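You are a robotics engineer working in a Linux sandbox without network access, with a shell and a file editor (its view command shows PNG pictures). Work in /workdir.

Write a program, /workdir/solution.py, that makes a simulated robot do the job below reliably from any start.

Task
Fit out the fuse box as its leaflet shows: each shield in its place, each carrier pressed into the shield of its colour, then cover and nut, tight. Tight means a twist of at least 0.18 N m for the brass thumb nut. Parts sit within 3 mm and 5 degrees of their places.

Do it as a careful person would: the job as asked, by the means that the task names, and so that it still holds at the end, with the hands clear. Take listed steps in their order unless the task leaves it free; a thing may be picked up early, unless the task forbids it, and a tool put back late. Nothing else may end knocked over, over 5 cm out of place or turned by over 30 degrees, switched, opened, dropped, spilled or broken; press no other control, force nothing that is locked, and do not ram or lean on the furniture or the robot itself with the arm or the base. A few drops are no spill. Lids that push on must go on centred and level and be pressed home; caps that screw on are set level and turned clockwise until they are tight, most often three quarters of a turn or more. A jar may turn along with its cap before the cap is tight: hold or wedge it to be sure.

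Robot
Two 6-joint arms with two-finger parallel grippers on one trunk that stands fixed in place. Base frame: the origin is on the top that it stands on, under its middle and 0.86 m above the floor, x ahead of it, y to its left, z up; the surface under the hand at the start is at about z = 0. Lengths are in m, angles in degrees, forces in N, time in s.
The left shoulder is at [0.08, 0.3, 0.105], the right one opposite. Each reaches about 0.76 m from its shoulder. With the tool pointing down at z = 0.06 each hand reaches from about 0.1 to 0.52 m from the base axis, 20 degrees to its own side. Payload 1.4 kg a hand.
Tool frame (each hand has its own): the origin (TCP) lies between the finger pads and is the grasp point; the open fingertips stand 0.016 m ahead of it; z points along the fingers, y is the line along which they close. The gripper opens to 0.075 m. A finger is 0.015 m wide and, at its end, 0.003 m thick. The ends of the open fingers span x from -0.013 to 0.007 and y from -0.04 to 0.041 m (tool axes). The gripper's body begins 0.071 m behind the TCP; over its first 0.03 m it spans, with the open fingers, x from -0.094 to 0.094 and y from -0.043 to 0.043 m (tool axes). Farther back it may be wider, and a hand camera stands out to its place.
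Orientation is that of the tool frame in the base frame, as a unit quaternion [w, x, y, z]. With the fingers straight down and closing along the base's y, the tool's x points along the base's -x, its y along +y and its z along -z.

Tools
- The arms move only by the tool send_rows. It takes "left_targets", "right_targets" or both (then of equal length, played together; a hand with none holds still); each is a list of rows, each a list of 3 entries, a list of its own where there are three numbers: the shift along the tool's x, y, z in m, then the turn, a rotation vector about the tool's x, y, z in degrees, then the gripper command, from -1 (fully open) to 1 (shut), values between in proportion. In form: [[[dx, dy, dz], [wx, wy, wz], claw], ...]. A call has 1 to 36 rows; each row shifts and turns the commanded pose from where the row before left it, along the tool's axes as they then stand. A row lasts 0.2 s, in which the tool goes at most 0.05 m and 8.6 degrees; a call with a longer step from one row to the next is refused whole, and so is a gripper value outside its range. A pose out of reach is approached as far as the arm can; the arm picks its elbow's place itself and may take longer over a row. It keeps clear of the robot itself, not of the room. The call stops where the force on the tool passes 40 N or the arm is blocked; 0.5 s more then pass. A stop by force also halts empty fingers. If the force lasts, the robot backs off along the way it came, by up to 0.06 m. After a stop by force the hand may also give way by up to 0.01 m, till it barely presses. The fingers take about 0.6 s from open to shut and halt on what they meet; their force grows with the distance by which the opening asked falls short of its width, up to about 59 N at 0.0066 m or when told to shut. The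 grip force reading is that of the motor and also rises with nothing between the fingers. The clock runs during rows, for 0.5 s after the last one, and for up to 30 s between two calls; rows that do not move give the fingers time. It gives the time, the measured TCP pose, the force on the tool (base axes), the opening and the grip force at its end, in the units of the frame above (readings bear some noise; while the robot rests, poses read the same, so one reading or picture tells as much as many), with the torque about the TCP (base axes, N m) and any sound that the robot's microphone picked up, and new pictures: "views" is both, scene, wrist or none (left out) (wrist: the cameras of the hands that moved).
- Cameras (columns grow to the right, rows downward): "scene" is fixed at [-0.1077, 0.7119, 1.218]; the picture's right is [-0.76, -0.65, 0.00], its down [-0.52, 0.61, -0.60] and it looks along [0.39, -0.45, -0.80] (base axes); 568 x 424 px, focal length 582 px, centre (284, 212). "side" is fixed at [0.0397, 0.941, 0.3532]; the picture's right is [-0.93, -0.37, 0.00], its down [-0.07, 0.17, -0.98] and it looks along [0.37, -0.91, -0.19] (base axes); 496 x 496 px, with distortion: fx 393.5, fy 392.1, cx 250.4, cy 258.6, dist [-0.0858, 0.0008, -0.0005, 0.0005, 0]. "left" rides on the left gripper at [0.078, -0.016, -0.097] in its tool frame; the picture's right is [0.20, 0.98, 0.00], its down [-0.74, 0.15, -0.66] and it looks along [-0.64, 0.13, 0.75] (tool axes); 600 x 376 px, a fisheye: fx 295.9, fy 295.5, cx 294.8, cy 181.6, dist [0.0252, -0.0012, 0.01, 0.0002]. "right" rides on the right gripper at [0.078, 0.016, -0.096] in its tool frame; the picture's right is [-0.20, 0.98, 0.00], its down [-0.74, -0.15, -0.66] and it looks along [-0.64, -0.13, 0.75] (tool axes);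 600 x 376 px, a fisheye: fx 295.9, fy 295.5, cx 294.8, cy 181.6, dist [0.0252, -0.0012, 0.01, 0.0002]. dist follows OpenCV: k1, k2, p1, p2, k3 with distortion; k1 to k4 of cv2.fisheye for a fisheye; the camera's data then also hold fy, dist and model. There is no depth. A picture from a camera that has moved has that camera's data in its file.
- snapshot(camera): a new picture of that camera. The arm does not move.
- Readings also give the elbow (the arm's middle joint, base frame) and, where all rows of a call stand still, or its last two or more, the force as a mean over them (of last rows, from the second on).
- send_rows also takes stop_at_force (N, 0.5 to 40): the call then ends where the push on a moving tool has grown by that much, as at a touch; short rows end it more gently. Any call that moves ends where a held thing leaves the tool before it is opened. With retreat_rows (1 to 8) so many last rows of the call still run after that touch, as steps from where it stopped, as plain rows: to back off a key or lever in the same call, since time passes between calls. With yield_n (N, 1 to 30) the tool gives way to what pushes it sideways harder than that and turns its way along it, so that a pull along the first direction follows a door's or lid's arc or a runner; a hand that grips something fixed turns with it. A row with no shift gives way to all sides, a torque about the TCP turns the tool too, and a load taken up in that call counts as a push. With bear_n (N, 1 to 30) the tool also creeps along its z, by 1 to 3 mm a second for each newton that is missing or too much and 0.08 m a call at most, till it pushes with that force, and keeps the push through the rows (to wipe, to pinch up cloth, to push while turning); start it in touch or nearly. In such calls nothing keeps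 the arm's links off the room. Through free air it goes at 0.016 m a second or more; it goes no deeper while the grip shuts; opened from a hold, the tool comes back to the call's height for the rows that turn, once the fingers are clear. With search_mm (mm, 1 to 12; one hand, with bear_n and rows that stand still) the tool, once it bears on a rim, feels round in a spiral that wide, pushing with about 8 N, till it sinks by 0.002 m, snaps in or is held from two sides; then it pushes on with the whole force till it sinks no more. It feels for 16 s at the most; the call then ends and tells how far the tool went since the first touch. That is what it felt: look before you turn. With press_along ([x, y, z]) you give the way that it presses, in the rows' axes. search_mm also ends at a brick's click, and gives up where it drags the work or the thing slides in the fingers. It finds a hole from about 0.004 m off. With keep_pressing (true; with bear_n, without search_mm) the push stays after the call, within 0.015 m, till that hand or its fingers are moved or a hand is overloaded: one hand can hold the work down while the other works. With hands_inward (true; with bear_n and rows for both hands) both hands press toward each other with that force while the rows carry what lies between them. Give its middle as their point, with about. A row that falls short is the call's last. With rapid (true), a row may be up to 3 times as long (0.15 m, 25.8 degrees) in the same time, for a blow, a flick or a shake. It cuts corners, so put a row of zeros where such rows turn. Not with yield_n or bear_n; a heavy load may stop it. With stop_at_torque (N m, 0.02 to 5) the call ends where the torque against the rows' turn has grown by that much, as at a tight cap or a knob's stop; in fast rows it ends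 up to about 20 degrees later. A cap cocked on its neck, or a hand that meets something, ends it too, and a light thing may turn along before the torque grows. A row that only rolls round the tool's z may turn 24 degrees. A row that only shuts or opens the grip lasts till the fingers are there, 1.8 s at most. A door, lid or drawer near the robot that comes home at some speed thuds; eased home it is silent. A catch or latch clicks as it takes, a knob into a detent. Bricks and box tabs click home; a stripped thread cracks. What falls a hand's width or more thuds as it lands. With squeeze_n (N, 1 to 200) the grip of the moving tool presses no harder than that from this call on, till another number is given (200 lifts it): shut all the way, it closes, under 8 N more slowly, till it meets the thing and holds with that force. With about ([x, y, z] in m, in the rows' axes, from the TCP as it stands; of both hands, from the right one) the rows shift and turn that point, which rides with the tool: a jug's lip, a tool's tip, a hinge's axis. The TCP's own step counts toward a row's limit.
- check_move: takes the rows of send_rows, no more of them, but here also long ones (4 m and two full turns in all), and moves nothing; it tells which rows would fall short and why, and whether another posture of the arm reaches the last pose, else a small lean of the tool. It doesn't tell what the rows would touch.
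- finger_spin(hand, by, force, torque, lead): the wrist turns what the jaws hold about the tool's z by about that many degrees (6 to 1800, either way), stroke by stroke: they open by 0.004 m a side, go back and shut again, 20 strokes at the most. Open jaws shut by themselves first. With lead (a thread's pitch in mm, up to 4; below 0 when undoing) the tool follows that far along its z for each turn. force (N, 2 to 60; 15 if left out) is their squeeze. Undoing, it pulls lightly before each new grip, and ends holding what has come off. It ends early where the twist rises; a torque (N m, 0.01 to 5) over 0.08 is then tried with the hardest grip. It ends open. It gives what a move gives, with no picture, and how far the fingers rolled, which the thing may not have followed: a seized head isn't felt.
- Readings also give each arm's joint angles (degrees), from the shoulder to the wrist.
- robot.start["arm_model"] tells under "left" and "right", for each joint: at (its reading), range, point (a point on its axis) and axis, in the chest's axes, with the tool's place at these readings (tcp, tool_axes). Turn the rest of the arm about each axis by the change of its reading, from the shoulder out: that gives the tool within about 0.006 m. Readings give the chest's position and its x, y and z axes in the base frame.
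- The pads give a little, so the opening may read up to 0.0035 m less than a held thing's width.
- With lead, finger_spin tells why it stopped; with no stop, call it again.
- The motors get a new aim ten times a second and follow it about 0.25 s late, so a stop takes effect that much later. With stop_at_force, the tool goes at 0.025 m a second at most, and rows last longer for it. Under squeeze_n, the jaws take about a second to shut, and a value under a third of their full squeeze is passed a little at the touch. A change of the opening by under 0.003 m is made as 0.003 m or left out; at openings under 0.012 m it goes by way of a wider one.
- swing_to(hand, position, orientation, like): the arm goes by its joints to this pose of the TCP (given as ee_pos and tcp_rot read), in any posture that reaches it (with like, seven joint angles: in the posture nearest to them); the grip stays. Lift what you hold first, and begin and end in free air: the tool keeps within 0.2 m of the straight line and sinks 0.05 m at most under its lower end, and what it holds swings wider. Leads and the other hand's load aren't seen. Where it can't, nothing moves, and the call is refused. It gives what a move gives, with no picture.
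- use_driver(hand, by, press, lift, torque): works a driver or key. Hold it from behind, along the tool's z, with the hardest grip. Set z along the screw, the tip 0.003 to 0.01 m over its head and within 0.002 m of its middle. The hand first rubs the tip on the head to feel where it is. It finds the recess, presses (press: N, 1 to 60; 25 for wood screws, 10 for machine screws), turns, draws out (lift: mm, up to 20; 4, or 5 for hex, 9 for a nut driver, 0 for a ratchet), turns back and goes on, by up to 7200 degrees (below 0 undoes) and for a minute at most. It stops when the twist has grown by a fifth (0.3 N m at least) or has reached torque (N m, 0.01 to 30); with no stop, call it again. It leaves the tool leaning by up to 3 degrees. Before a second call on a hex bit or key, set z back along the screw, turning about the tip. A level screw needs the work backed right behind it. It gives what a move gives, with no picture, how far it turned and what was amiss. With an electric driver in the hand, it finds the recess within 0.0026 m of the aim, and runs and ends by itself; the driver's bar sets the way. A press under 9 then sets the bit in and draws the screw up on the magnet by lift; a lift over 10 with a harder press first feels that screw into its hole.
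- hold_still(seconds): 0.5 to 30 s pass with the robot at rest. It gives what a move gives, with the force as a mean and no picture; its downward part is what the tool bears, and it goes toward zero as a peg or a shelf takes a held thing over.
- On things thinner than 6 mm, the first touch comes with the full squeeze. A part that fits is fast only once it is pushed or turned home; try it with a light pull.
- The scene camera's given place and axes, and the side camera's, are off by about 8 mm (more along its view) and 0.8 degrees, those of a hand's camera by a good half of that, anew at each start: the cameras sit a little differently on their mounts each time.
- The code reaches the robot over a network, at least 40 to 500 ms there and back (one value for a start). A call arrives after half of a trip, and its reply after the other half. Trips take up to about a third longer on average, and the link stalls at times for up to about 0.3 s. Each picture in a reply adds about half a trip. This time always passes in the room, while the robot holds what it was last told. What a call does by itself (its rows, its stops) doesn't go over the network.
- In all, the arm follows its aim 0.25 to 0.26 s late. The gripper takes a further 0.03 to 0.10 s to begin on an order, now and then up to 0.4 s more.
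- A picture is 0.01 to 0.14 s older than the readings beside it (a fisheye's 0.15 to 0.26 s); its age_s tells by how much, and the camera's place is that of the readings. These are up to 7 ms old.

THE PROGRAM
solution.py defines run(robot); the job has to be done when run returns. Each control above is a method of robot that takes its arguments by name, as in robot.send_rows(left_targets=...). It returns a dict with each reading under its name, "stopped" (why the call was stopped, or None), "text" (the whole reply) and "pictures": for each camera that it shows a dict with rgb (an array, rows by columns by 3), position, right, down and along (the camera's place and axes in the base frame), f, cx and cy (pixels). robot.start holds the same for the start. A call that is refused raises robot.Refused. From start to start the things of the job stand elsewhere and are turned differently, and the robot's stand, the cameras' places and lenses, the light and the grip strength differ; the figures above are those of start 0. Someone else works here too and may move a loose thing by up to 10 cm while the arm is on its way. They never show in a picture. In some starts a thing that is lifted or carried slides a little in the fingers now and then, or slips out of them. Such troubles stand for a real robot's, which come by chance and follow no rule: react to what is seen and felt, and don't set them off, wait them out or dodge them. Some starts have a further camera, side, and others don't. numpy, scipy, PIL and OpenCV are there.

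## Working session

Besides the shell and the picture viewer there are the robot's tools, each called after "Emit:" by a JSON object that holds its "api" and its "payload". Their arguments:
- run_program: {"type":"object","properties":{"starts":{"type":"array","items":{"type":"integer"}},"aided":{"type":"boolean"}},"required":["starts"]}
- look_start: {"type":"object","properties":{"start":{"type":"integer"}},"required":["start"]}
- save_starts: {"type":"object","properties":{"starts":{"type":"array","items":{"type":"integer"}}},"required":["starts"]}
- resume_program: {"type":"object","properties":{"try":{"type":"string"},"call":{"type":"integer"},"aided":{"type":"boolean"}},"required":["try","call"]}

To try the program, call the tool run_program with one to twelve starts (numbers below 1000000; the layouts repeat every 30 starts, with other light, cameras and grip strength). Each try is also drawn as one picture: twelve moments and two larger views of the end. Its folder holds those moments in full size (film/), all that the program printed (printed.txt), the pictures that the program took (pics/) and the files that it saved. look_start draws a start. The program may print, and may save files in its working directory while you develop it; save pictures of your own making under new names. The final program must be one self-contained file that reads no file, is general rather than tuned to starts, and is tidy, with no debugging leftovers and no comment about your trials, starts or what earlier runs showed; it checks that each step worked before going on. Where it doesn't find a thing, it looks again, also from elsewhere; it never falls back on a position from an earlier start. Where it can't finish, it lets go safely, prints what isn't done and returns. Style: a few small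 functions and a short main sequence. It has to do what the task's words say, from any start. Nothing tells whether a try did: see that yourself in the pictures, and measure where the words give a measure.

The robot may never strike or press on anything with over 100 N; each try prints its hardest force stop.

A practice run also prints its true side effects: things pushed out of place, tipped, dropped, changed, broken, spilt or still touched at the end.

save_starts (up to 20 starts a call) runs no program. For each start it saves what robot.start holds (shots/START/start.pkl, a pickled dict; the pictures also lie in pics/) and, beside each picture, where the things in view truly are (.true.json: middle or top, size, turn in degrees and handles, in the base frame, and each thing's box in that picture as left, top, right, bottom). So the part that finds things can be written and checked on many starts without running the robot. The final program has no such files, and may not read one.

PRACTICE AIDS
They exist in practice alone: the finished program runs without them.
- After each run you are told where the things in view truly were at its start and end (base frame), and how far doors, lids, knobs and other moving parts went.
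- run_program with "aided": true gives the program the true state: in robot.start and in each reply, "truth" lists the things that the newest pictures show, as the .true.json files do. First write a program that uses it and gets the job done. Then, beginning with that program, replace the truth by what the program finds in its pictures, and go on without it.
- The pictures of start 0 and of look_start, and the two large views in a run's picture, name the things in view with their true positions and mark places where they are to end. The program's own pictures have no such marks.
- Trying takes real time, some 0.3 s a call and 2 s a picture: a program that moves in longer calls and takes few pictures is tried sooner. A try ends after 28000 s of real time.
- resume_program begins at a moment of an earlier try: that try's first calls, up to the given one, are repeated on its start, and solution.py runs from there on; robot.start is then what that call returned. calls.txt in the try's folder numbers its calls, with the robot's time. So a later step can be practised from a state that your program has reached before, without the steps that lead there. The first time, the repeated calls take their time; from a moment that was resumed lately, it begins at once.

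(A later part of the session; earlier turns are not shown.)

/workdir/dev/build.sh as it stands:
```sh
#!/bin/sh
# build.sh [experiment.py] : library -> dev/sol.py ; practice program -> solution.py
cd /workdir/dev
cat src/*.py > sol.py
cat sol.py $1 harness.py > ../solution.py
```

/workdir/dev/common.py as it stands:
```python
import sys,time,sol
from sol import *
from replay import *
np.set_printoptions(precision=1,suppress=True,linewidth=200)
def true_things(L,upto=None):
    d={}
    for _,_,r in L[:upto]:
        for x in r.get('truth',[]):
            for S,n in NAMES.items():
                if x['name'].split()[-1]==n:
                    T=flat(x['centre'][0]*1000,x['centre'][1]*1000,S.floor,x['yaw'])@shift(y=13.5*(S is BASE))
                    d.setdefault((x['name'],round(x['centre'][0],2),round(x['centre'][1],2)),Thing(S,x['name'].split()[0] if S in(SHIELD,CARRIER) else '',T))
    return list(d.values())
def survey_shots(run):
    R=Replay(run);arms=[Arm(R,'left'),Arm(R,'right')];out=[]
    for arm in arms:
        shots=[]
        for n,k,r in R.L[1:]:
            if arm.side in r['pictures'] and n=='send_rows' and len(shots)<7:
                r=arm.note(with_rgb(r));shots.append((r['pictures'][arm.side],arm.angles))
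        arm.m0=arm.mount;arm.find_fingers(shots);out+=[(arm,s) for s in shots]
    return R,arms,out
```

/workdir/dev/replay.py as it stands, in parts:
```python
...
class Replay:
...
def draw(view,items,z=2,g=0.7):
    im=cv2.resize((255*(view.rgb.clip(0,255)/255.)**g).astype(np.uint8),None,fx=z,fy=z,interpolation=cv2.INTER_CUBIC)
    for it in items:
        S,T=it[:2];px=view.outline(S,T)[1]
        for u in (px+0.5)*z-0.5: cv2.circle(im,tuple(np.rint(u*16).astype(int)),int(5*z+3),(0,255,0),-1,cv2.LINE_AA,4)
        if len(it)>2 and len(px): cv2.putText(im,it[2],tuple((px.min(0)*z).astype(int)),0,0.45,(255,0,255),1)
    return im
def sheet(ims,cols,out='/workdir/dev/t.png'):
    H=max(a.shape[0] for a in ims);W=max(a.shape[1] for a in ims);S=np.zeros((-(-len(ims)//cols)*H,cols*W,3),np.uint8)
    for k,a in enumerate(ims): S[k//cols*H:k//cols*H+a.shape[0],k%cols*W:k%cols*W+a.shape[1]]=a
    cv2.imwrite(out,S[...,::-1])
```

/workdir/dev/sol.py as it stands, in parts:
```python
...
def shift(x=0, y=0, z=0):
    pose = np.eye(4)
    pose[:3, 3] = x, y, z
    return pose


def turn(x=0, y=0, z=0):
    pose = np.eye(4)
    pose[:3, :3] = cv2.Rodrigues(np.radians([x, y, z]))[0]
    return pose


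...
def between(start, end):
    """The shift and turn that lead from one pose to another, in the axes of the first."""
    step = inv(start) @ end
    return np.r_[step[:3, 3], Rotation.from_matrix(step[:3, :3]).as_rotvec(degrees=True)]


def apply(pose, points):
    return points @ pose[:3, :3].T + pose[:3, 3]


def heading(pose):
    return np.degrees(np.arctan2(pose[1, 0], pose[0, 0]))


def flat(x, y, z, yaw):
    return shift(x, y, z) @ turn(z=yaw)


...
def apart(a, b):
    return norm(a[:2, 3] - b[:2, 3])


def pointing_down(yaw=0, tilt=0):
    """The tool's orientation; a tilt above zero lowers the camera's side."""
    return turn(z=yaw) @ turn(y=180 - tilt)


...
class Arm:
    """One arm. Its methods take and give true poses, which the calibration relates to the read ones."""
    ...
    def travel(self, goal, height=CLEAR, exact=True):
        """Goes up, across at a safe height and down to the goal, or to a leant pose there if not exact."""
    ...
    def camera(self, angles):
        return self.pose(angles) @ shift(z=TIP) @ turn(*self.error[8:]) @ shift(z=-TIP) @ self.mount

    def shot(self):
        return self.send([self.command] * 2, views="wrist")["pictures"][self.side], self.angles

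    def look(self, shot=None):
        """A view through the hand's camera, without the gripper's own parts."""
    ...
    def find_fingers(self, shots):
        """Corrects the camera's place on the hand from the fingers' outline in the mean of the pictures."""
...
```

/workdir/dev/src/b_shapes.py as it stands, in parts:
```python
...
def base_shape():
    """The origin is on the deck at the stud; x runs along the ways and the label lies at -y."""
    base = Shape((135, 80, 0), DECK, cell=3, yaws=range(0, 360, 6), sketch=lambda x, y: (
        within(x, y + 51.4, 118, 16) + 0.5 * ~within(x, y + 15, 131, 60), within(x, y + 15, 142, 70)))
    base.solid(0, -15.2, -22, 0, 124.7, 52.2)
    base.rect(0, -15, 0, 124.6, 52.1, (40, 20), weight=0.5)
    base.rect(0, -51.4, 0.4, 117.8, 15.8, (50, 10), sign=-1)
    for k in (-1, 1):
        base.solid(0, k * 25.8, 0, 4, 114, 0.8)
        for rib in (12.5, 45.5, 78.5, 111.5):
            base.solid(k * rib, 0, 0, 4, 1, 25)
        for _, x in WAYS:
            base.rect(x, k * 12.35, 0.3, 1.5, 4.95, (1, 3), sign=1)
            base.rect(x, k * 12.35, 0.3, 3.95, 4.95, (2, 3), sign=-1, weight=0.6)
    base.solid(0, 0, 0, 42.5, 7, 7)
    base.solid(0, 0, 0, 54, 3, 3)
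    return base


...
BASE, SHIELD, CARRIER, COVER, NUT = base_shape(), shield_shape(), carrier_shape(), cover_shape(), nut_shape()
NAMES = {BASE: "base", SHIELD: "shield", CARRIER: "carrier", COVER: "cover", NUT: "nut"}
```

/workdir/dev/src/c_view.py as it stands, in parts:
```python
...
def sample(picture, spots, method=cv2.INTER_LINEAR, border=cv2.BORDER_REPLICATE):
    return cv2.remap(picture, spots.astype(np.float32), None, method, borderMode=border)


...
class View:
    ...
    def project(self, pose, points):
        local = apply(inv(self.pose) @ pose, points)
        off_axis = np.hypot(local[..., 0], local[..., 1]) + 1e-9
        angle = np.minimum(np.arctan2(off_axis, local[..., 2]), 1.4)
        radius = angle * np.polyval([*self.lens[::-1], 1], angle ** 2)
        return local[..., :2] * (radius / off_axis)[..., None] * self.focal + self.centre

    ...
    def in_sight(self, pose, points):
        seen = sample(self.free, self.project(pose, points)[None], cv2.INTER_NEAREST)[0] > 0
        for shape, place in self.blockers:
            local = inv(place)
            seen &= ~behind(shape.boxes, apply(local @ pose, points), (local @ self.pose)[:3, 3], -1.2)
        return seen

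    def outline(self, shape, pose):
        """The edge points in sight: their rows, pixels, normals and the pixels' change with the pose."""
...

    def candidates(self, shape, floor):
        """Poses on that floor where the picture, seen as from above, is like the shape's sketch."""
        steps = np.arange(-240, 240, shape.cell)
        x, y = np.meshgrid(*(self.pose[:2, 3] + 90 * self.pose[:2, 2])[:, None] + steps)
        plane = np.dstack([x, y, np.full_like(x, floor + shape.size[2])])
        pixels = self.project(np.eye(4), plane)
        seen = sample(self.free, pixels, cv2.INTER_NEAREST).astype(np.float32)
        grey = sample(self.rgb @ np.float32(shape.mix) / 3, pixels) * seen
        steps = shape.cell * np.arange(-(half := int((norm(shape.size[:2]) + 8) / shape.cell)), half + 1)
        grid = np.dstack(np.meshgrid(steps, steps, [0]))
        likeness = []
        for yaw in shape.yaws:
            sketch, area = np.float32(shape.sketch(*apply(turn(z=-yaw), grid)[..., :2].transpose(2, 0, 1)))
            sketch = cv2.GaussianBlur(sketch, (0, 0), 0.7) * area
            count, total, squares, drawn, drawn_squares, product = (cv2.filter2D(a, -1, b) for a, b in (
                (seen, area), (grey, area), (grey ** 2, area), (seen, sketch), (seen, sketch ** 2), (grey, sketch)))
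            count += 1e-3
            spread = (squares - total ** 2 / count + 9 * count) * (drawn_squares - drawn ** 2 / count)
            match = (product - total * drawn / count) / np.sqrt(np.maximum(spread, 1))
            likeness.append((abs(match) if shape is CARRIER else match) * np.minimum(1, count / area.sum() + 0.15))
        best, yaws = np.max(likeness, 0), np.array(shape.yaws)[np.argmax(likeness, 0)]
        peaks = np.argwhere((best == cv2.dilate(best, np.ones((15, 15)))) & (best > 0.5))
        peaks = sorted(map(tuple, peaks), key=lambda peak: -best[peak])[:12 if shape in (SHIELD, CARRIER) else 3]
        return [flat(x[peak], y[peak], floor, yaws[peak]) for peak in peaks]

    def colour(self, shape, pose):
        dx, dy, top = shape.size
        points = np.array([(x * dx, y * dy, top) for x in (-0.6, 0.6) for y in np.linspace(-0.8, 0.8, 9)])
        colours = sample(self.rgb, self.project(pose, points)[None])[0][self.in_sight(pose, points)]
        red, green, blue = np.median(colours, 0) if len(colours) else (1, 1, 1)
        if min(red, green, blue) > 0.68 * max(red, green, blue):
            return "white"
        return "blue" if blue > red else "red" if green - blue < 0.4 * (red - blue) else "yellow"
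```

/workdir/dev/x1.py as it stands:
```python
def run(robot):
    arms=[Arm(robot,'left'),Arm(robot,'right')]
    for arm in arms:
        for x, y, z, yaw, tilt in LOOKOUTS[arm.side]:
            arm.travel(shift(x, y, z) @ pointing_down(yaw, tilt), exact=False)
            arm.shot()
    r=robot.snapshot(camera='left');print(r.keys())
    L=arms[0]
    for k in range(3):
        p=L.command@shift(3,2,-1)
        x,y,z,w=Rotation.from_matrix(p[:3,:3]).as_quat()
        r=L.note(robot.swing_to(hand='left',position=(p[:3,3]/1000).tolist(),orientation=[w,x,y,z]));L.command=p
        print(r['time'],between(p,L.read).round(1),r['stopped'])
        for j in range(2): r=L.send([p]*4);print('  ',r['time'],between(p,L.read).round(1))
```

View /workdir/dev/t.png

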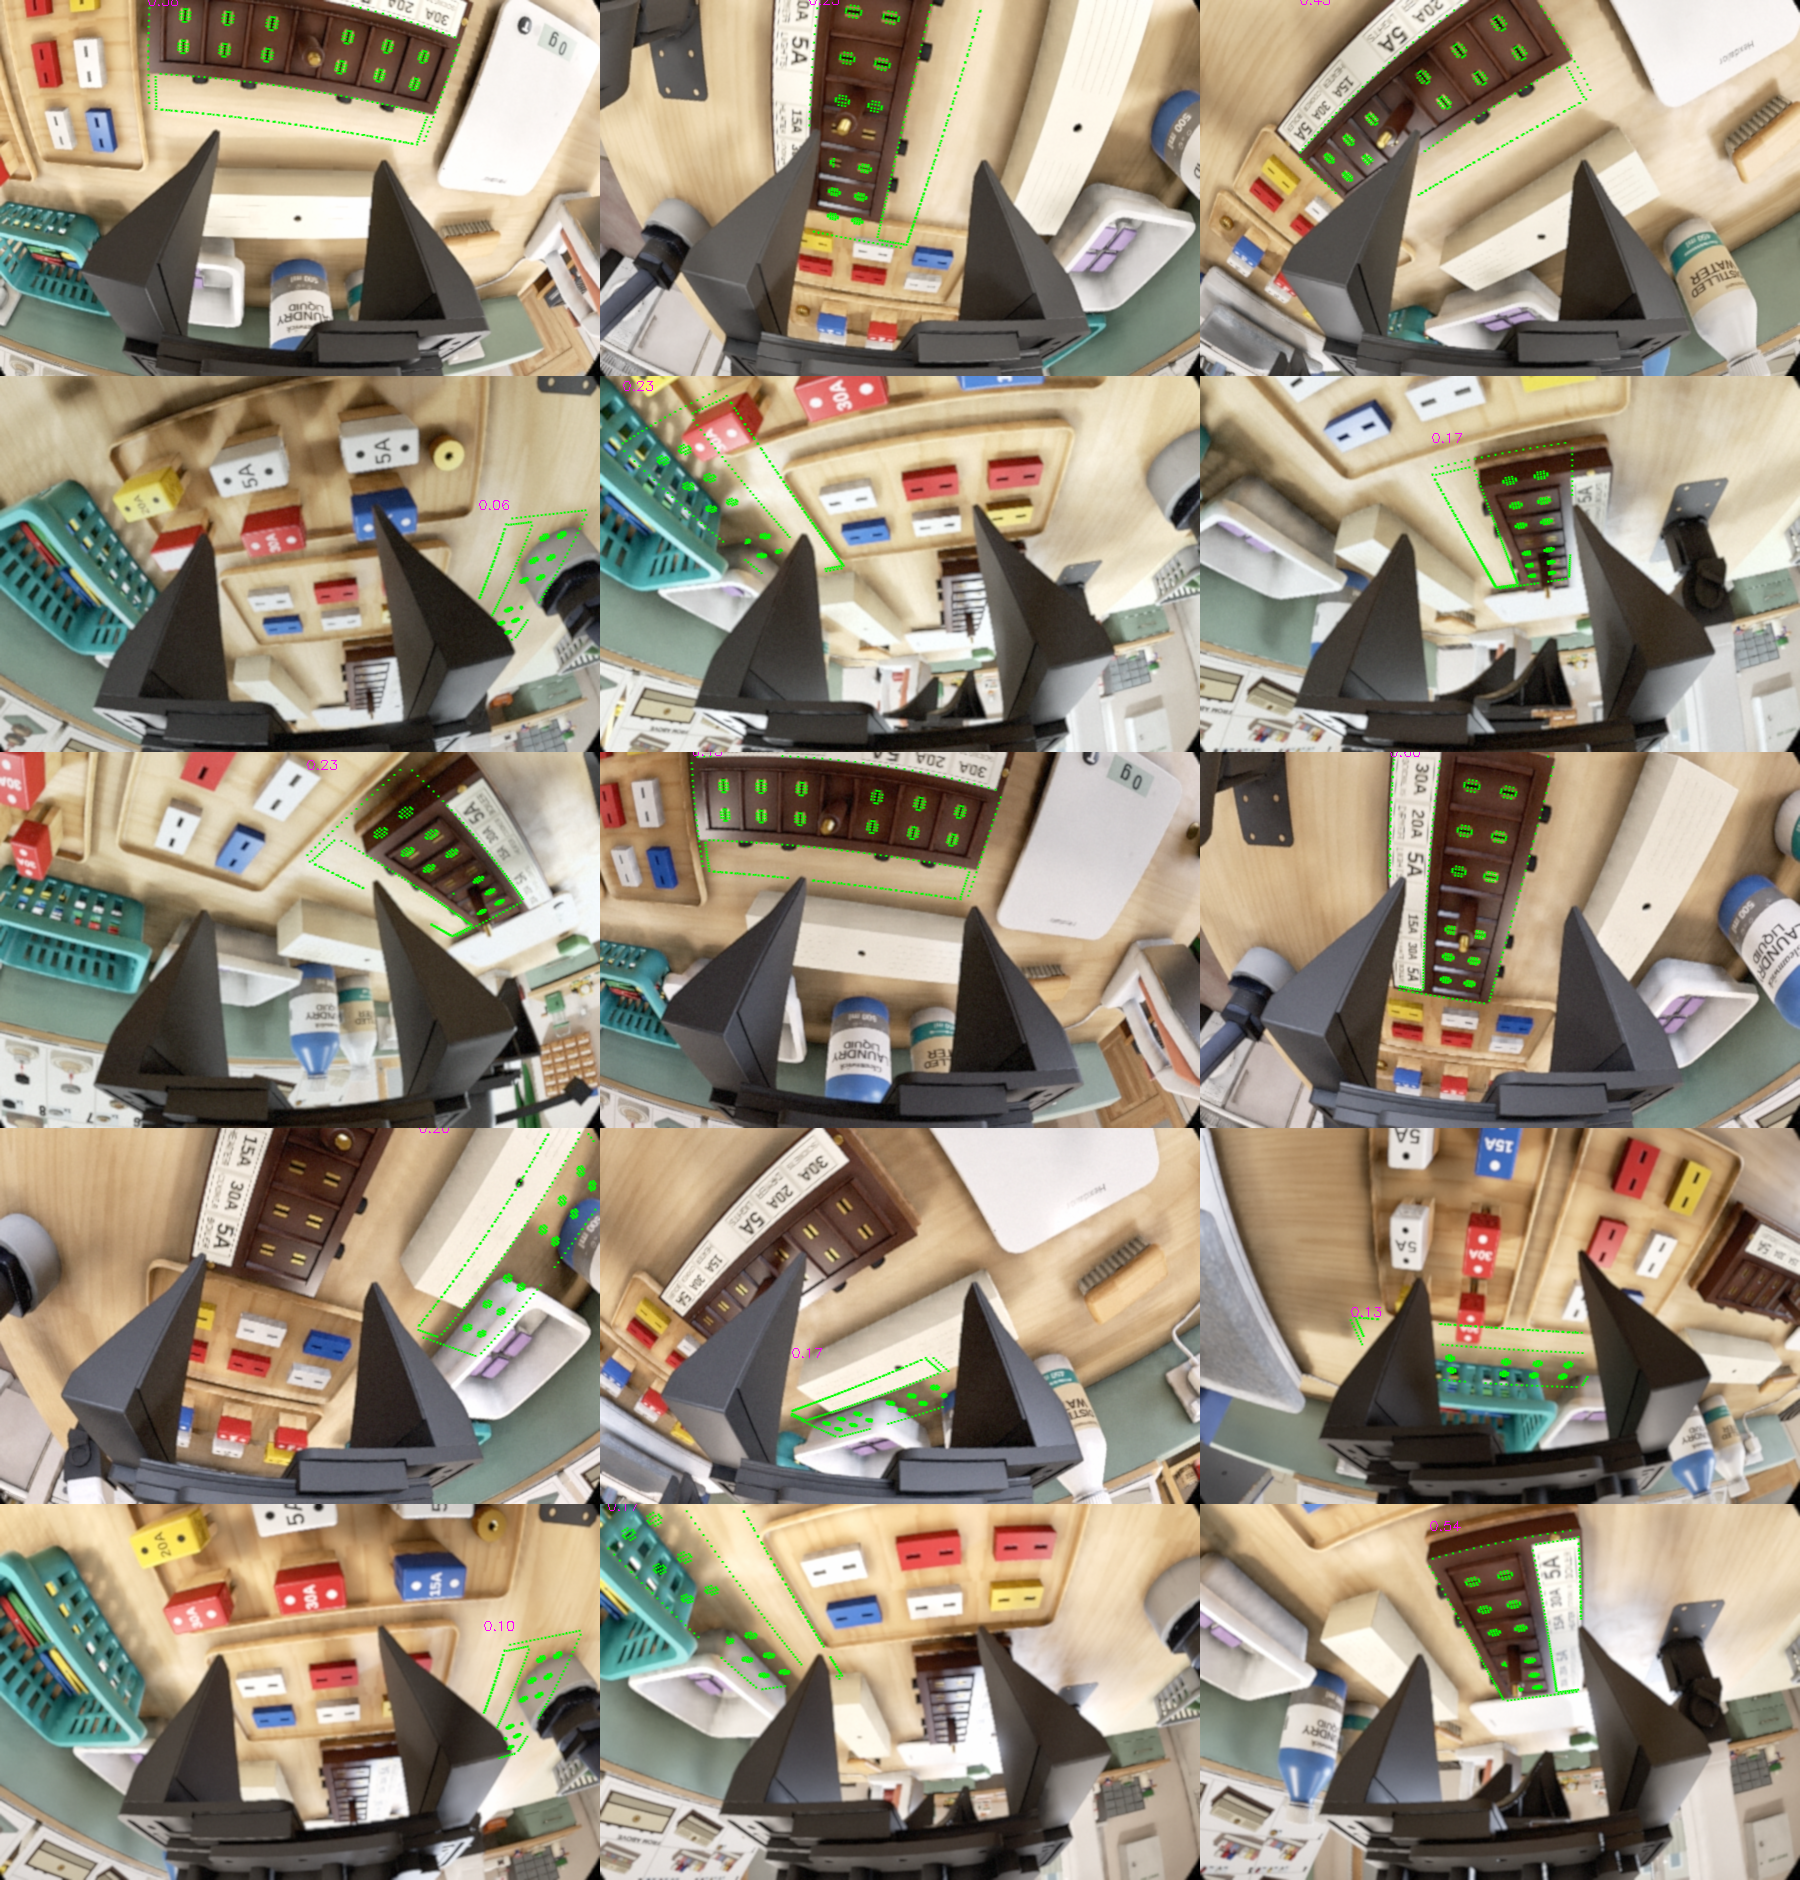

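```bash
cd /workdir/dev && python3 - <<'E'
s=open('src/b_shapes.py').read()
s=s.replace('cell=3, yaws=range(0, 360, 6)','cell=3, yaws=range(-130, -49, 5)')
open('src/b_shapes.py','w').write(s)
s=open('src/c_view.py').read()
a=s.index('    def candidates');s=s[:a]+'''    def candidates(self, shape, floor):
        """Poses on that floor where the picture, seen as from above, is like the shape's sketch."""
        steps = np.arange(-200, 200, shape.cell)
        x, y = np.meshgrid(*(self.pose[:2, 3] + 160 * self.pose[:2, 2])[:, None] + steps)
        pixels = self.project(np.eye(4), np.dstack([x, y, np.full_like(x, floor + shape.size[2])]))
        seen = np.float32(sample(self.free, pixels, cv2.INTER_NEAREST))
        grey = sample(self.rgb @ np.float32(shape.mix) / 3, pixels) * seen
        half = int((norm(shape.size[:2]) + 8) / shape.cell)
        grid = np.dstack(np.meshgrid(*[shape.cell * np.arange(-half, half + 1)] * 2, [0]))
        likeness = []
        for yaw in shape.yaws:
            sketch, area = np.float32(shape.sketch(*apply(turn(z=-yaw), grid)[..., :2].transpose(2, 0, 1)))
            sketch = cv2.GaussianBlur(sketch, (0, 0), 0.7) * area
            pairs = (seen, area), (grey, area), (grey ** 2, area), (seen, sketch), (seen, sketch ** 2), (grey, sketch)
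            count, total, squares, drawn, drawn_squares, product = (
                cv2.filter2D(a, -1, b, borderType=cv2.BORDER_CONSTANT) for a, b in pairs)
            count = np.maximum(count, 1)
            spread = (squares - total ** 2 / count + 9 * count) * (drawn_squares - drawn ** 2 / count)
            match = (product - total * drawn / count) / np.sqrt(np.maximum(spread, 1))
            likeness.append((abs(match) if shape is CARRIER else match) * np.minimum(1, count / area.sum() + 0.2))
        best, yaws = np.max(likeness, 0), np.array(shape.yaws)[np.argmax(likeness, 0)]
        peaks = np.argwhere((best == cv2.dilate(best, np.ones((15, 15)))) & (best > 0.5))
        peaks = sorted(map(tuple, peaks), key=lambda peak: -best[peak])[:12 if shape in (SHIELD, CARRIER) else 4]
        return [flat(x[peak], y[peak], floor, yaws[peak]) for peak in peaks]

    def colour(self, shape, pose):
        """The colour of a shield or carrier, from its top or, as that may glare, from the side that shows."""
        dx, dy, top = shape.size
        eye = (inv(pose) @ self.pose)[:3, 3]
        spread = np.linspace(-0.7, 0.7, 9)
        faces = [[(x * dx, y * dy, top) for x in (-0.6, 0.6) for y in spread],
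                 [(np.sign(eye[0]) * dx, y * dy, top - 5) for y in spread] if abs(eye[0]) > abs(eye[1]) else
                 [(x * dx, np.sign(eye[1]) * dy, top - 5) for x in spread]]
        for points, palest in zip(map(np.array, faces), (0.62, 0.42)):
            colours = sample(self.rgb, self.project(pose, points)[None])[0][self.in_sight(pose, points)]
            red, green, blue = np.median(colours, 0) if len(colours) else (1, 1, 1)
            if min(red, green, blue) < palest * max(red, green, blue):
                return "blue" if blue > red else "red" if green - blue < 0.35 * (red - blue) else "yellow"
        return "white"

'''
open('src/c_view.py','w').write(s)
E
cat > src/e_survey.py <<'E'

# ---------------------------------------------------------------- finding the things

# Where each hand first looks from: x, y, z, yaw, tilt.
LOOKOUTS = {
    "left": [(400, 220, 130, 0, 0), (300, 190, 160, 0, 0), (225, 200, 160, -10, 0), (270, 170, 135, -90, 0),
             (300, 30, 125, -90, 10), (290, 20, 130, -20, 0), (280, 280, 135, -80, 0)],
    "right": [(330, -180, 125, 0, 0), (215, -170, 135, 20, 0), (290, -190, 120, 90, 5), (300, -90, 125, 90, 15),
              (260, 50, 130, 85, 22), (260, 20, 130, 45, 15), (250, -190, 130, 10, 0)]}
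ARM_DOUBT = np.array([0.7, 1.5, 1.5, 2.5, 2.5, 2.5, 1, 1, 0.3, 0.3, 0.3])
ROUGH = (12, 12, 12, 3, 3, 6)       # how far a thing may lie from its guess, before the calibration
FINE = (5, 5, 1.5, 0.5, 0.5, 5)     # and after it

Sighting = namedtuple("Sighting", "shape colour fit")


class Thing:
    def __init__(self, shape, colour, pose):
        self.shape, self.colour, self.pose = shape, colour, pose

    def __str__(self):
        return f"{self.colour} {NAMES[self.shape]}".strip()


def measure(view, shape, guess, doubt, span):
    """A sighting of such a thing near the guess, or None."""
    fit = view.fit(shape, guess, doubt, span, (-4, -2, 0, 2, 4))
    fit = view.fit(shape, fit.pose, doubt)
    if fit.score > 0.5 and fit.count > 0.35 * len(shape.edges):
        return Sighting(shape, view.colour(shape, fit.pose) if shape in (SHIELD, CARRIER) else "", fit)
    return None


def sightings(view, doubt, shapes=NAMES):
    """The things that a view shows; of two that claim the same spot, the better fit stays."""
    found = [seen for shape in shapes for guess in view.candidates(shape, shape.floor)
             if (seen := measure(view, shape, guess, doubt, 18 if shape in (BASE, COVER) else 4))]
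    spots = [view.project(seen.fit.pose, np.array([0, 0, seen.shape.size[2]])) for seen in found]
    return [seen for seen, spot in zip(found, spots) if not any(
        other.fit.score > seen.fit.score and (norm(spot - at) < 12 or seen.shape is other.shape in (BASE, COVER))
        for other, at in zip(found, spots))]


def gather(records):
    """Groups the sightings by thing; each record is an arm, its joint angles, the view and a sighting."""
    groups = {}
    for arm, angles, view, seen in sorted(records, key=lambda record: -record[3].fit.score):
        relative = inv(view.pose) @ seen.fit.pose
        pose = arm.camera(angles) @ relative
        near = (thing for thing in groups if thing.shape is seen.shape
                and apart(thing.pose, pose) < (70 if seen.shape in (BASE, COVER) else 30))
        thing = next(near, Thing(seen.shape, seen.colour, flat(*pose[:2, 3], seen.shape.floor, heading(pose))))
        groups.setdefault(thing, []).append((arm, tuple(angles), relative, seen))
    for thing, group in groups.items():
        colours = [seen.colour for *_, seen in group]
        thing.colour = max(colours, key=lambda colour: colours.count(colour) * (1 if colour == "white" else 2))
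    return groups


def calibrate(arms, groups):
    """Solves for the arms' errors and the things' places, given that all things stand upright."""
    terms = []
    for thing, group in groups.items():
        for arm, angles, relative, seen in group:
            ray = np.r_[inv(relative)[:3, 3], 0, 0, 0]
            spread = (inv(2 * seen.fit.firmness + 1e-4 * np.eye(6)) + np.outer(ray, ray) * 0.007 ** 2
                      + np.diag([1.2, 1.2, 1.2, 0.3, 0.3, 0.3]) ** 2)
            terms.append((thing, (arm, angles), relative, inv(np.linalg.cholesky(spread))))

    def misfits(unknowns):
        errors = unknowns[:22].reshape(2, 11)
        arms[0].error, arms[1].error = errors
        for thing, (x, y, yaw) in zip(groups, unknowns[22:].reshape(-1, 3)):
            thing.pose = flat(x, y, thing.shape.floor, yaw)
        cameras = {(arm, angles): arm.camera(np.array(angles)) for arm, angles in {term[1] for term in terms}}
        gaps = [weight @ between(thing.pose, cameras[shot] @ relative) for thing, shot, relative, weight in terms]
        return np.r_[np.ravel([gap / (1 + gap @ gap / 8) ** 0.35 for gap in gaps]), (errors / ARM_DOUBT).ravel()]

    places = np.ravel([[*thing.pose[:2, 3], heading(thing.pose)] for thing in groups])
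    misfits(least_squares(misfits, np.r_[arms[0].error, arms[1].error, places], ftol=1e-3, max_nfev=15).x)


def survey(arms):
    """Looks the table over with both hands, calibrates them on what they see, and returns the things."""
    shots = []
    for arm in arms:
        for x, y, z, yaw, tilt in LOOKOUTS[arm.side]:
            arm.travel(shift(x, y, z) @ pointing_down(yaw, tilt), exact=False)
            shots.append((arm, arm.shot()))
        arm.find_fingers([shot for taker, shot in shots if taker is arm])
    groups = gather([(arm, shot[1], view, seen) for arm, shot in shots for view in [arm.look(shot)]
                     for seen in sightings(view, ROUGH)])
    calibrate(arms, groups)
    groups = gather([(arm, shot[1], view, seen) for arm, shot in shots for view in [arm.look(shot)] for thing in groups
                     if norm(thing.pose[:3, 3] - view.pose[:3, 3]) < 320
                     and (seen := measure(view, thing.shape, thing.pose, ROUGH, 6))])
    groups = {thing: group for thing, group in groups.items() if sum(g[3].fit.score - 0.47 for g in group) > 0.25}
    calibrate(arms, groups)
    return list(groups)

E
./build.sh x1.py
cat > t12.py <<'E'
from common import *
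for run in sys.argv[1:]:
    R=Replay(run);arms=[Arm(R,'left'),Arm(R,'right')];m0=[a.mount for a in arms];ims=[]
    old=calibrate;TT=true_things(R.L,30)
    def spy(arms,groups):
        t=time.time();old(arms,groups);print('cal %.1f'%(time.time()-t),arms[0].error,arms[1].error)
        for th,g in groups.items():
            c=[x for x in TT if x.shape is th.shape and x.colour==th.colour]
            x=min(c,key=lambda x:apart(x.pose,th.pose)) if c else th
            r=np.array([between(th.pose,a.camera(np.array(q))@rel) for a,q,rel,s in g])
            if spy.n: print('   %-15s'%th,(th.pose-x.pose)[:2,3],'%.1f'%(heading(th.pose)-heading(x.pose)),'n',len(g),'rms',np.sqrt((r*r).mean(0)),' '.join('%s%s%.2f'%(a.side[0],s.colour[:1].upper(),s.fit.score) for a,q,rel,s in g))
            elif apart(th.pose,x.pose)>25: print('   ghost',th,th.pose[:2,3],len(g))
        spy.n+=1
    spy.n=0;sol.calibrate=spy;t=time.time()
    things=survey(arms);print(run,'time',time.time()-t,len(things))
E
python3 t12.py 005_start3 005_start4 005_start10
```

```text
cal 3.6 [-1.9  0.5 -0.1  4.3  0.9 -3.7  0.1 -0.   0.2  0.   0.1] [ 2.8 -1.1  0.6 -1.3  1.9  1.2  0.9  0.2 -0.  -0.2 -0.2]
   ghost white carrier [187.5 168.4] 1
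   ghost white carrier [185.8 193.7] 2
cal 3.7 [-2.  -0.1  0.1  4.4  0.9 -3.7  0.6  0.   0.3  0.   0.2] [ 3.  -1.3  1.  -1.8  2.   1.5  0.7  0.3 -0.1  0.1 -0.1]
   white shield    [-12.1  10.1] 1.7 n 16 rms [1.5 0.9 1.6 1.1 1.1 0.7] lW0.93 lW0.93 lW0.88 lW0.87 rW0.82 rW0.82 rW0.82 rW0.81 rW0.81 rW0.81 lW0.78 lW0.78 lW0.72 rW0.71 lW0.71 rW0.71
   white shield    [-9.8 11.9] 1.9 n 6 rms [1.5 0.9 1.6 1.2 1.  0.7] rW0.88 rW0.82 rW0.81 lW0.78 rW0.77 lW0.71
   cover           [-17.5  16.9] 1.6 n 4 rms [0.6 0.9 1.8 0.1 0.2 0.1] l0.88 l0.87 l0.80 l0.79
   yellow shield   [-12.7   7.2] 1.6 n 6 rms [0.5 0.5 0.8 1.  0.2 0.8] lY0.87 rY0.85 lY0.85 rY0.84 rY0.78 rY0.77
   blue shield     [-11.5  12.8] 1.8 n 16 rms [1.2 0.7 2.  1.5 1.4 0.6] lB0.83 lB0.82 rB0.81 rB0.81 rB0.80 lB0.79 rB0.79 lB0.78 rB0.77 rB0.76 lB0.71 lB0.70 lB0.70 lB0.70 rB0.68 rB0.67
   red shield      [-10.3   9.9] 2.0 n 6 rms [1.5 0.4 1.5 0.5 0.9 0.3] rR0.82 lR0.79 rR0.78 lR0.76 rR0.74 lR0.72
   red shield      [-10.8   6.6] 2.0 n 3 rms [0.6 0.5 0.7 0.6 1.3 0.4] lR0.81 rR0.80 rR0.73
   nut             [-5.3  2.8] 21.4 n 1 rms [ 5.1  0.4  9.1  0.2  0.1 24.9] r0.75
   white carrier   [-3.2  5.6] 2.0 n 2 rms [0.8 1.4 2.2 1.4 1.1 0.2] rW0.72 rW0.65
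   white carrier   [-3.7  9.8] 1.9 n 4 rms [1.2 0.9 2.2 1.  1.1 0.5] rW0.71 rW0.71 rW0.68 rW0.67
   white carrier   [-50.2 354.2] 268.9 n 3 rms [ 3.6 10.5  5.8  0.4  3.4  0.4] rW0.69 lW0.60 lW0.56
   red carrier     [-6.5  9.4] 2.3 n 5 rms [1.8 3.  2.4 2.  1.  1.1] rR0.69 rR0.64 rR0.58 rR0.56 lR0.55
   red carrier     [-6.3 12. ] 2.3 n 6 rms [5.1 2.7 4.  2.  2.2 1.4] rR0.66 lR0.59 rR0.57 rR0.54 rR0.54 rR0.51
   yellow carrier  [-3.6 11.8] 2.7 n 3 rms [1.3 1.2 2.1 1.  1.1 0.4] rY0.64 rY0.64 rY0.55
   base            [-18.2  10.2] 2.0 n 4 rms [3.2 0.8 2.4 0.3 0.6 0.1] l0.64 l0.61 l0.60 r0.55
005_start3 time 42.217747926712036 15
cal 3.4 [ 0.5  0.6 -0.8 -0.7  1.9 -0.1 -0.  -0.2  0.1  0.2  0.1] [ 0.9  0.3 -0.4 -1.8  1.7 -4.2 -0.2 -0.1  0.   0.2 -0.2]
   ghost white carrier [282.8 209.1] 2
   ghost white carrier [276.7 143.7] 2
   ghost white carrier [277.5  74.6] 2
   ghost white carrier [281.6 183.8] 1
   ghost white shield [340.6  90.8] 1
cal 2.5 [ 0.7  0.5 -1.4 -0.6  2.2  0.   0.5 -0.3  0.3  0.4  0.1] [ 0.7  0.  -0.2 -2.   1.8 -4.2 -0.2 -0.  -0.   0.3 -0.2]
   white shield    [ 7.8 -1.8] 0.0 n 7 rms [1.  1.  1.  1.3 1.1 1.1] rW0.86 rW0.83 lW0.78 rW0.78 rW0.74 rW0.74 lW0.71
   white shield    [ 8.2 -2.3] 0.2 n 6 rms [1.2 2.4 2.4 0.6 0.4 0.3] rW0.85 rW0.78 lW0.74 rW0.72 rW0.71 lW0.68
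   red shield      [ 7.7 -3.1] 0.0 n 4 rms [1.5 0.8 1.6 0.7 0.4 0.4] rR0.81 rR0.80 lR0.72 lR0.70
   yellow shield   [ 7.4 -2.2] 0.1 n 5 rms [1.2 1.2 1.  1.  0.3 0.7] rY0.81 rY0.80 lY0.76 rY0.75 lY0.74
   base            [10.4 -1.2] -0.5 n 7 rms [3.2 1.4 2.5 0.2 0.9 0.1] l0.79 l0.68 l0.68 r0.67 r0.63 l0.63 l0.61
   cover           [8.4 2. ] -0.3 n 1 rms [0.  0.1 0.3 0.  0.1 0. ] l0.79
   blue shield     [ 7.7 -1.6] 0.0 n 5 rms [0.9 0.8 1.  0.5 1.1 0.3] rB0.79 rB0.75 rB0.72 lB0.72 rB0.70
   red shield      [ 7.9 -2.7] 0.1 n 6 rms [1.2 1.1 1.5 0.7 0.8 0.3] rR0.78 rR0.76 rR0.74 rR0.72 lR0.69 lR0.59
   red carrier     [ 7.7 -3.4] -0.0 n 3 rms [0.9 3.6 2.6 2.5 1.5 1.1] rR0.66 rR0.66 rR0.62
   white carrier   [ 7.6 -3.7] -0.2 n 3 rms [0.9 0.4 0.4 0.5 0.6 0.1] rW0.64 rW0.61 rW0.60
   white carrier   [ 7.5 -4.8] 0.4 n 2 rms [0.6 0.5 0.7 0.9 0.4 0.4] rW0.64 rW0.61
   white carrier   [ 33.8 482.9] 268.5 n 6 rms [ 3.3 12.8  5.5  2.4  4.   0.7] lW0.64 lW0.62 lW0.55 lW0.53 lW0.52 lW0.51
005_start4 time 38.078786849975586 12
cal 4.7 [-1.3  0.3 -0.5  2.7  1.2 -1.8  0.8 -0.1  0.1 -0.1  0.1] [ 2.1 -0.4 -0.4 -1.6  1.2 -0.9  0.9 -0.1 -0.1 -0.1 -0.2]
   ghost white carrier [215.3 171.6] 1
   ghost white carrier [217.6 232.4] 2
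   ghost white carrier [267.5 -27. ] 1
   ghost white carrier [217.7 131.1] 1
   ghost white shield [217.4 170.6] 1
   ghost white shield [213.4  92.8] 1
cal 2.2 [-1.3  0.5 -0.6  2.7  1.2 -1.7  0.6 -0.1  0.1  0.   0.1] [ 1.9 -0.7  0.1 -2.1  1.2 -0.9  0.7  0.  -0.2 -0.1 -0.2]
   cover           [-7.2 11.7] 1.4 n 4 rms [0.3 1.  1.1 0.2 0.3 0.1] l0.88 l0.87 l0.83 l0.83
   white shield    [-1.1  6.5] 1.8 n 6 rms [0.5 0.6 1.1 0.5 0.7 0.4] lW0.85 rW0.84 rW0.82 rW0.79 lW0.78 lW0.75
   yellow shield   [-1.7  4.2] 1.6 n 3 rms [0.1 0.5 1.4 1.3 0.6 0.9] rY0.84 rY0.80 lY0.68
   blue shield     [-1.   8.8] 1.7 n 7 rms [0.9 0.4 1.5 0.4 1.5 0.3] rB0.83 rB0.82 rB0.79 rB0.78 lB0.73 lB0.66 lB0.64
   white shield    [1.1 7.8] 1.7 n 8 rms [1.6 1.2 1.9 0.8 1.3 0.6] rW0.82 rW0.78 lW0.76 rW0.75 rW0.72 rW0.72 rW0.70 lW0.63
   red shield      [0.7 6.1] 1.5 n 6 rms [1.4 0.5 1.4 0.4 0.9 0.3] rR0.81 rR0.79 rR0.78 rR0.74 lR0.69 lR0.66
   red shield      [-0.1  3.6] 1.6 n 3 rms [1.  0.5 1.  0.9 1.5 0.5] lR0.78 rR0.74 rR0.66
   white carrier   [4.9 1.6] 1.8 n 1 rms [0.7 1.3 2.4 1.2 0.6 0.1] rW0.75
   base            [-6.   7.5] 2.0 n 6 rms [3.2 1.2 2.2 0.4 0.9 0.2] l0.72 l0.65 r0.62 l0.59 l0.56 r0.53
   red carrier     [4.4 7. ] 1.9 n 4 rms [1.2 1.6 0.9 1.2 0.8 0.3] rR0.71 rR0.70 rR0.68 rR0.67
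   red carrier     [4.6 4.2] 1.7 n 3 rms [0.8 1.6 1.3 1.4 0.8 0.2] rR0.71 rR0.69 rR0.68
   white carrier   [5.1 4.9] 1.4 n 2 rms [0.4 1.1 2.6 0.6 0.6 0.2] rW0.64 rW0.60
   white carrier   [ 12.2 398.1] -88.9 n 6 rms [ 2.5 11.2 15.2  3.9  6.   0.3] lW0.62 lW0.59 lW0.57 lW0.57 rW0.54 rW0.52
   white carrier   [ 12.8 359.1] -89.1 n 3 rms [3.9 3.7 6.6 2.3 6.2 0.2] lW0.59 lW0.57 rW0.50
005_start10 time 41.57127141952515 14
```

```bash
cd /workdir/dev && cat > t16.py <<'E'
from common import *
ims=[]
for run in sys.argv[1:]:
    R=Replay(run);arms=[Arm(R,'left'),Arm(R,'right')]
    old=calibrate;G=[]
    def spy(arms,groups): old(arms,groups);G.append(groups)
    sol.calibrate=spy;things=survey(arms);sol.calibrate=old
    pickle.dump((things,[(a.error,a.mount) for a in arms]),open(f'cal_{run}.pkl','wb'))
    _,a2,shots=survey_shots(run)
    for a,b in zip(a2,arms): a.error,a.mount=b.error,b.mount
    B=[t for t in things if t.shape is BASE][0]
    for arm,shot in shots:
        v=arm.look(shot)
        if norm(B.pose[:3,3]-v.pose[:3,3])>320 or len(v.outline(BASE,B.pose)[0])<150: continue
        s=measure(v,BASE,B.pose,ROUGH,6)
        if not s: continue
        f=s.fit;g=f
        for k in range(5): g=v.fit(BASE,g.pose,ROUGH)
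        print(arm.side,shot[1],between(B.pose,f.pose),'%.2f'%f.score,between(B.pose,g.pose),'%.2f'%g.score)
        if len(ims)<6: ims.append(draw(v,[(BASE,g.pose,'%.2f'%g.score)],2.4)[:560,200:1150])
sheet(ims,2)
E
python3 t16.py 005_start10 005_start4
```

```text
Traceback (most recent call last):
  File "/workdir/dev/t16.py", line 8, in <module>
    pickle.dump((things,[(a.error,a.mount) for a in arms]),open(f'cal_{run}.pkl','wb'))
    ~~~~~~~~~~~^^^^^^^^^^^^^^^^^^^^^^^^^^^^^^^^^^^^^^^^^^^^^^^^^^^^^^^^^^^^^^^^^^^^^^^^
AttributeError: Can't get local object 'cover_shape.<locals>.<lambda>'
```

View /workdir/dev/t.png

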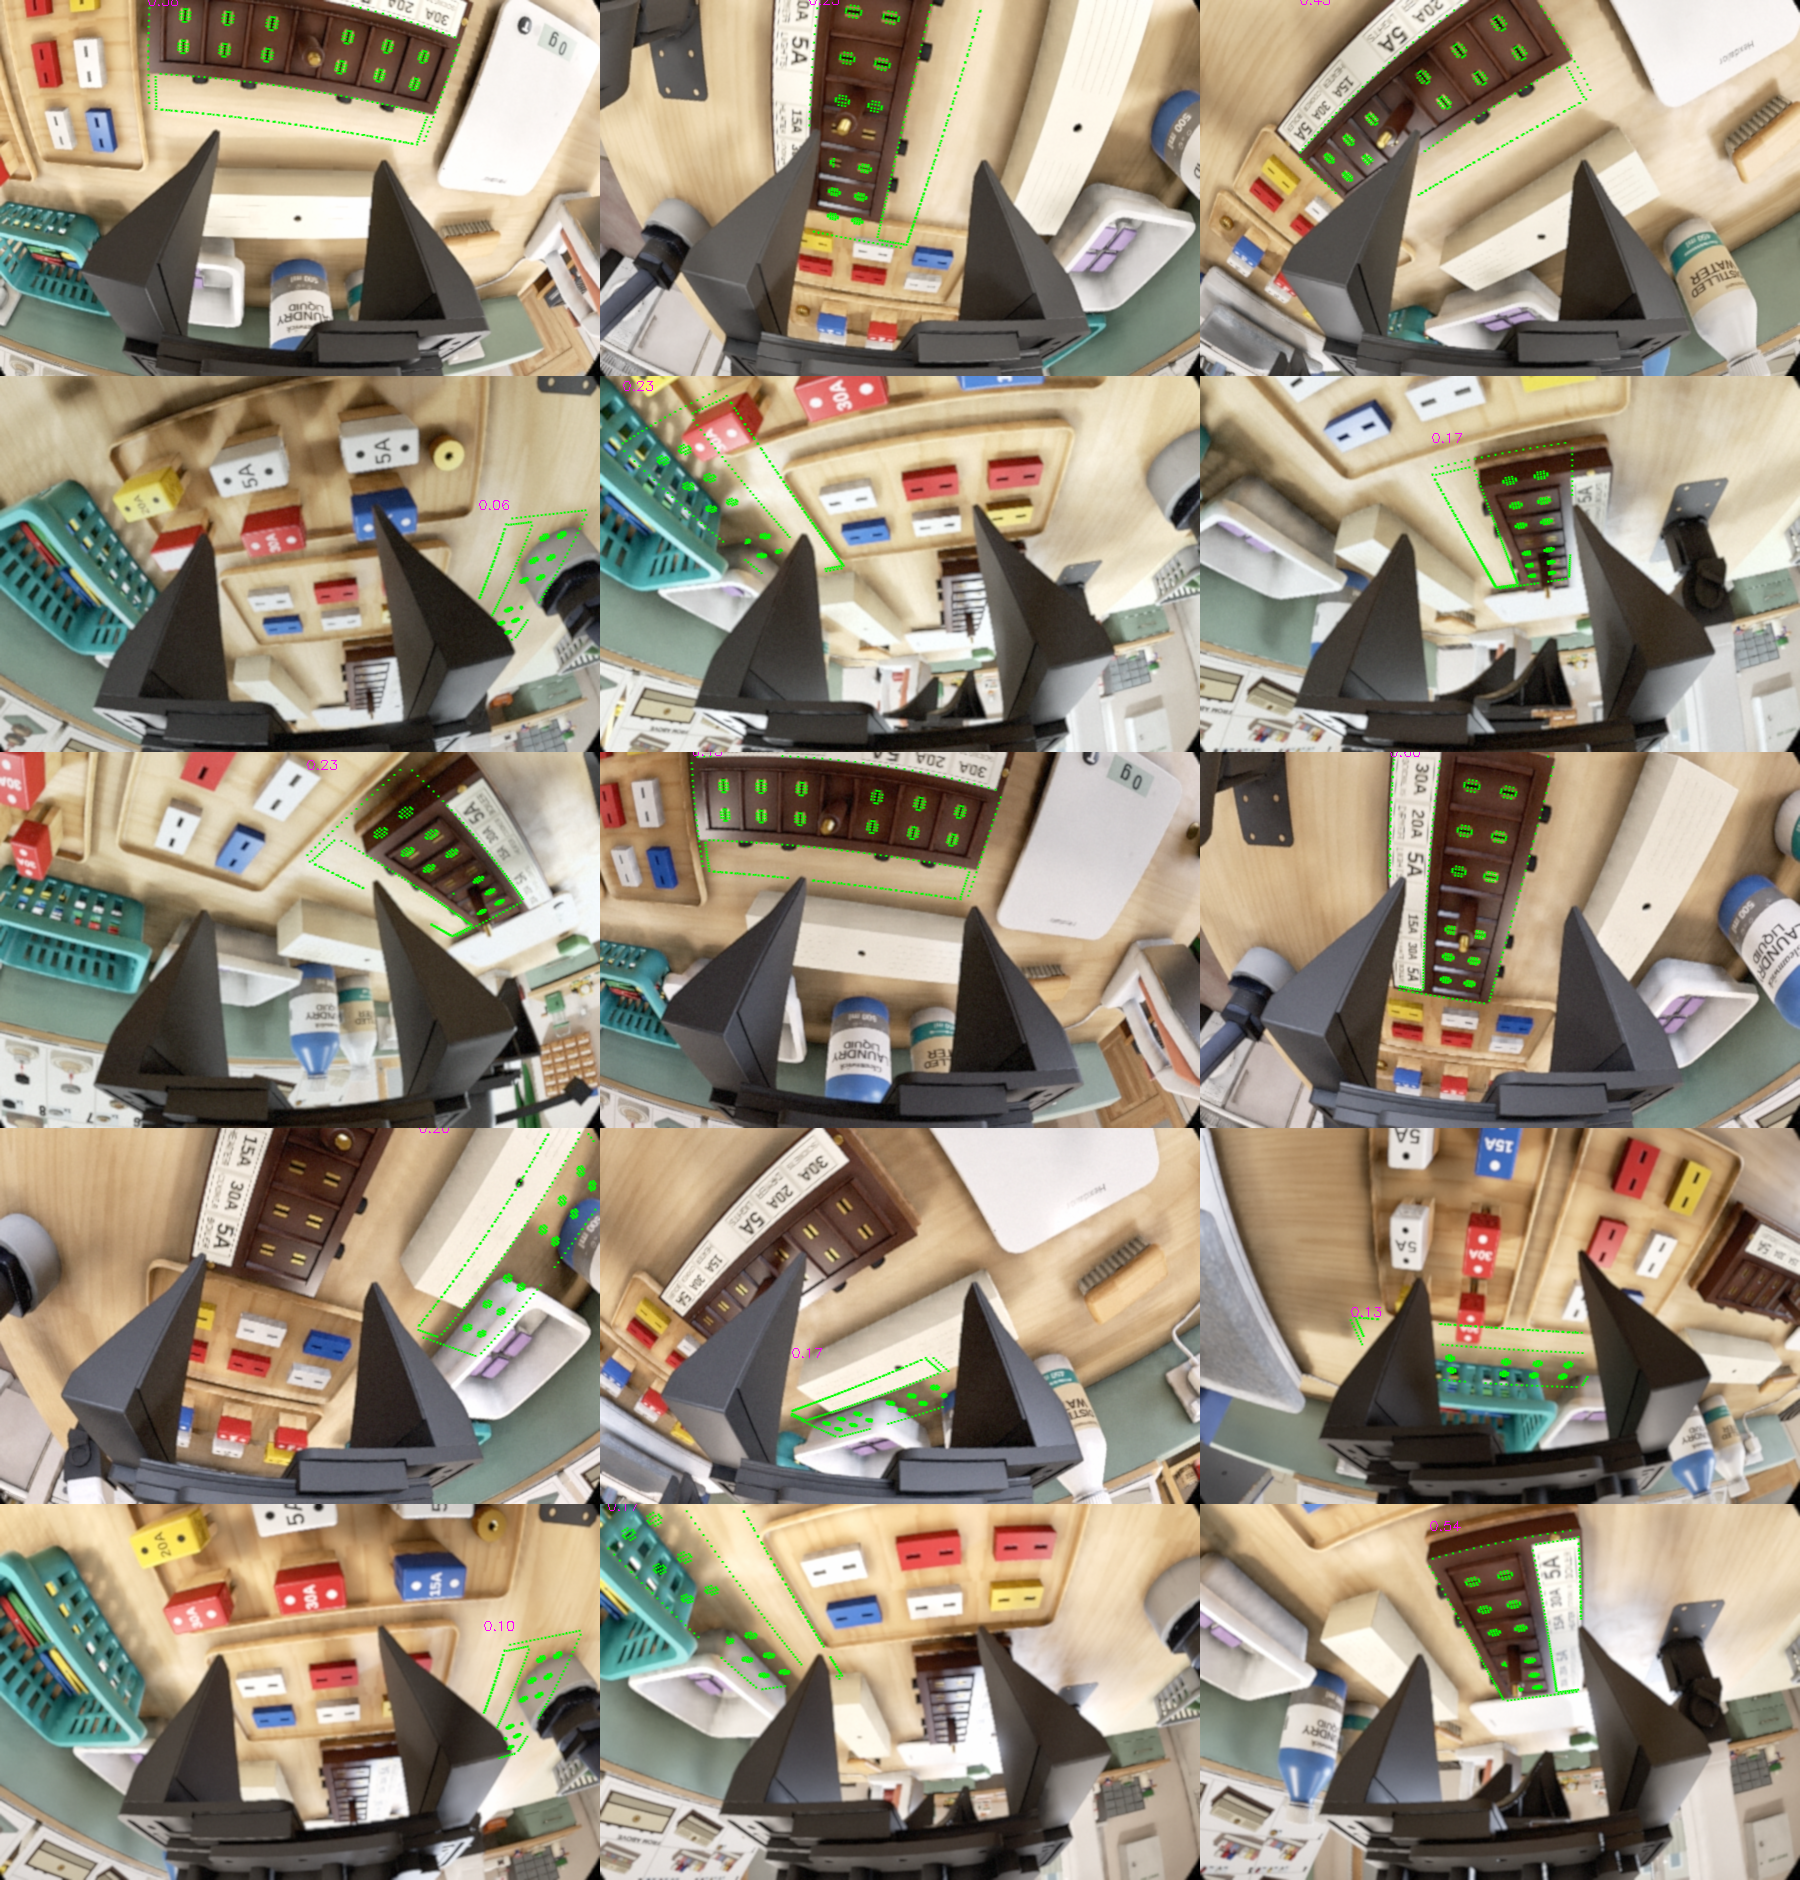

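```bash
cd /workdir/dev && sed -i 's/pickle.dump((things,/pickle.dump(([(NAMES[t.shape],t.colour,t.pose) for t in things],/' t16.py && python3 t16.py 005_start10 005_start4
```

```text
left [16.9  1.2 95.4 83.2 89.9 16.8] [ 0.4  0.1 -2.7  0.1  0.3  0.1] 0.65 [ 0.4  0.1 -2.7  0.1  0.3  0.1] 0.65
left [ 25.4  -6.6 108.7  77.9  90.  -64.5] [ 2.5 -0.  -1.6 -0.1  0.2 -0.3] 0.59 [ 2.5 -0.  -1.6 -0.1  0.2 -0.3] 0.59
left [ 47.2   7.1  95.1  77.4  89.8 -33.2] [-0.7 -0.  -1.5  0.6  0.1  0.1] 0.56 [-0.7 -0.1 -1.6  0.6  0.1  0.1] 0.56
left [  7.   -3.7 106.4  77.1  90.  -37.6] [ 2.1  0.3 -3.   0.4 -0.1  0.2] 0.72 [ 2.1  0.3 -3.   0.3 -0.1  0.2] 0.72
right [ 58.9  19.8  80.   60.2  80.2 -24.7] [-5.1  1.   2.3 -0.7  1.7 -0. ] 0.53 [-5.2  1.   2.3 -0.7  1.7 -0. ] 0.53
right [58.1 17.8 82.6 60.1 94.1 11.9] [-5.   2.8  1.8 -0.2  1.3  0.1] 0.62 [-5.   2.8  1.8 -0.2  1.3  0.1] 0.62
left [17.4  1.  95.5 83.3 89.8 17.1] [ 0.7  1.2 -2.  -0.2 -0.  -0. ] 0.68 [ 0.7  1.2 -2.  -0.2 -0.  -0. ] 0.68
left [ 25.1  -5.7 107.6  78.4  89.9 -64.2] [ 3.5  0.7 -1.9  0.   0.1 -0.1] 0.68 [ 3.5  0.7 -1.9  0.   0.1 -0.1] 0.68
left [ 47.1   7.1  94.6  78.2  89.8 -33.3] [ 0.3  1.  -1.9  0.  -0.2  0. ] 0.61 [ 0.3  1.  -1.9  0.  -0.2  0. ] 0.61
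left [41.4 28.6 67.1 80.1 89.6 21. ] [-3.4 -1.5 -2.6 -0.2 -0.3  0.2] 0.63 [-3.4 -1.5 -2.6 -0.2 -0.3  0.2] 0.63
left [  7.   -3.8 106.3  77.4  90.  -37.5] [ 2.3  1.7 -2.2 -0.4  0.2 -0. ] 0.79 [ 2.2  1.6 -2.1 -0.5  0.3 -0. ] 0.79
right [ 58.9  19.2  81.1  59.6  80.5 -24.7] [-4.6 -2.2  2.9  0.2  1.7 -0. ] 0.63 [-4.6 -2.2  2.9  0.2  1.7 -0. ] 0.63
right [58.  17.6 83.2 59.6 94.2 11.8] [-4.7  0.1  3.7 -0.2  1.6  0. ] 0.67 [-4.6  0.1  3.7 -0.2  1.6  0. ] 0.67
```

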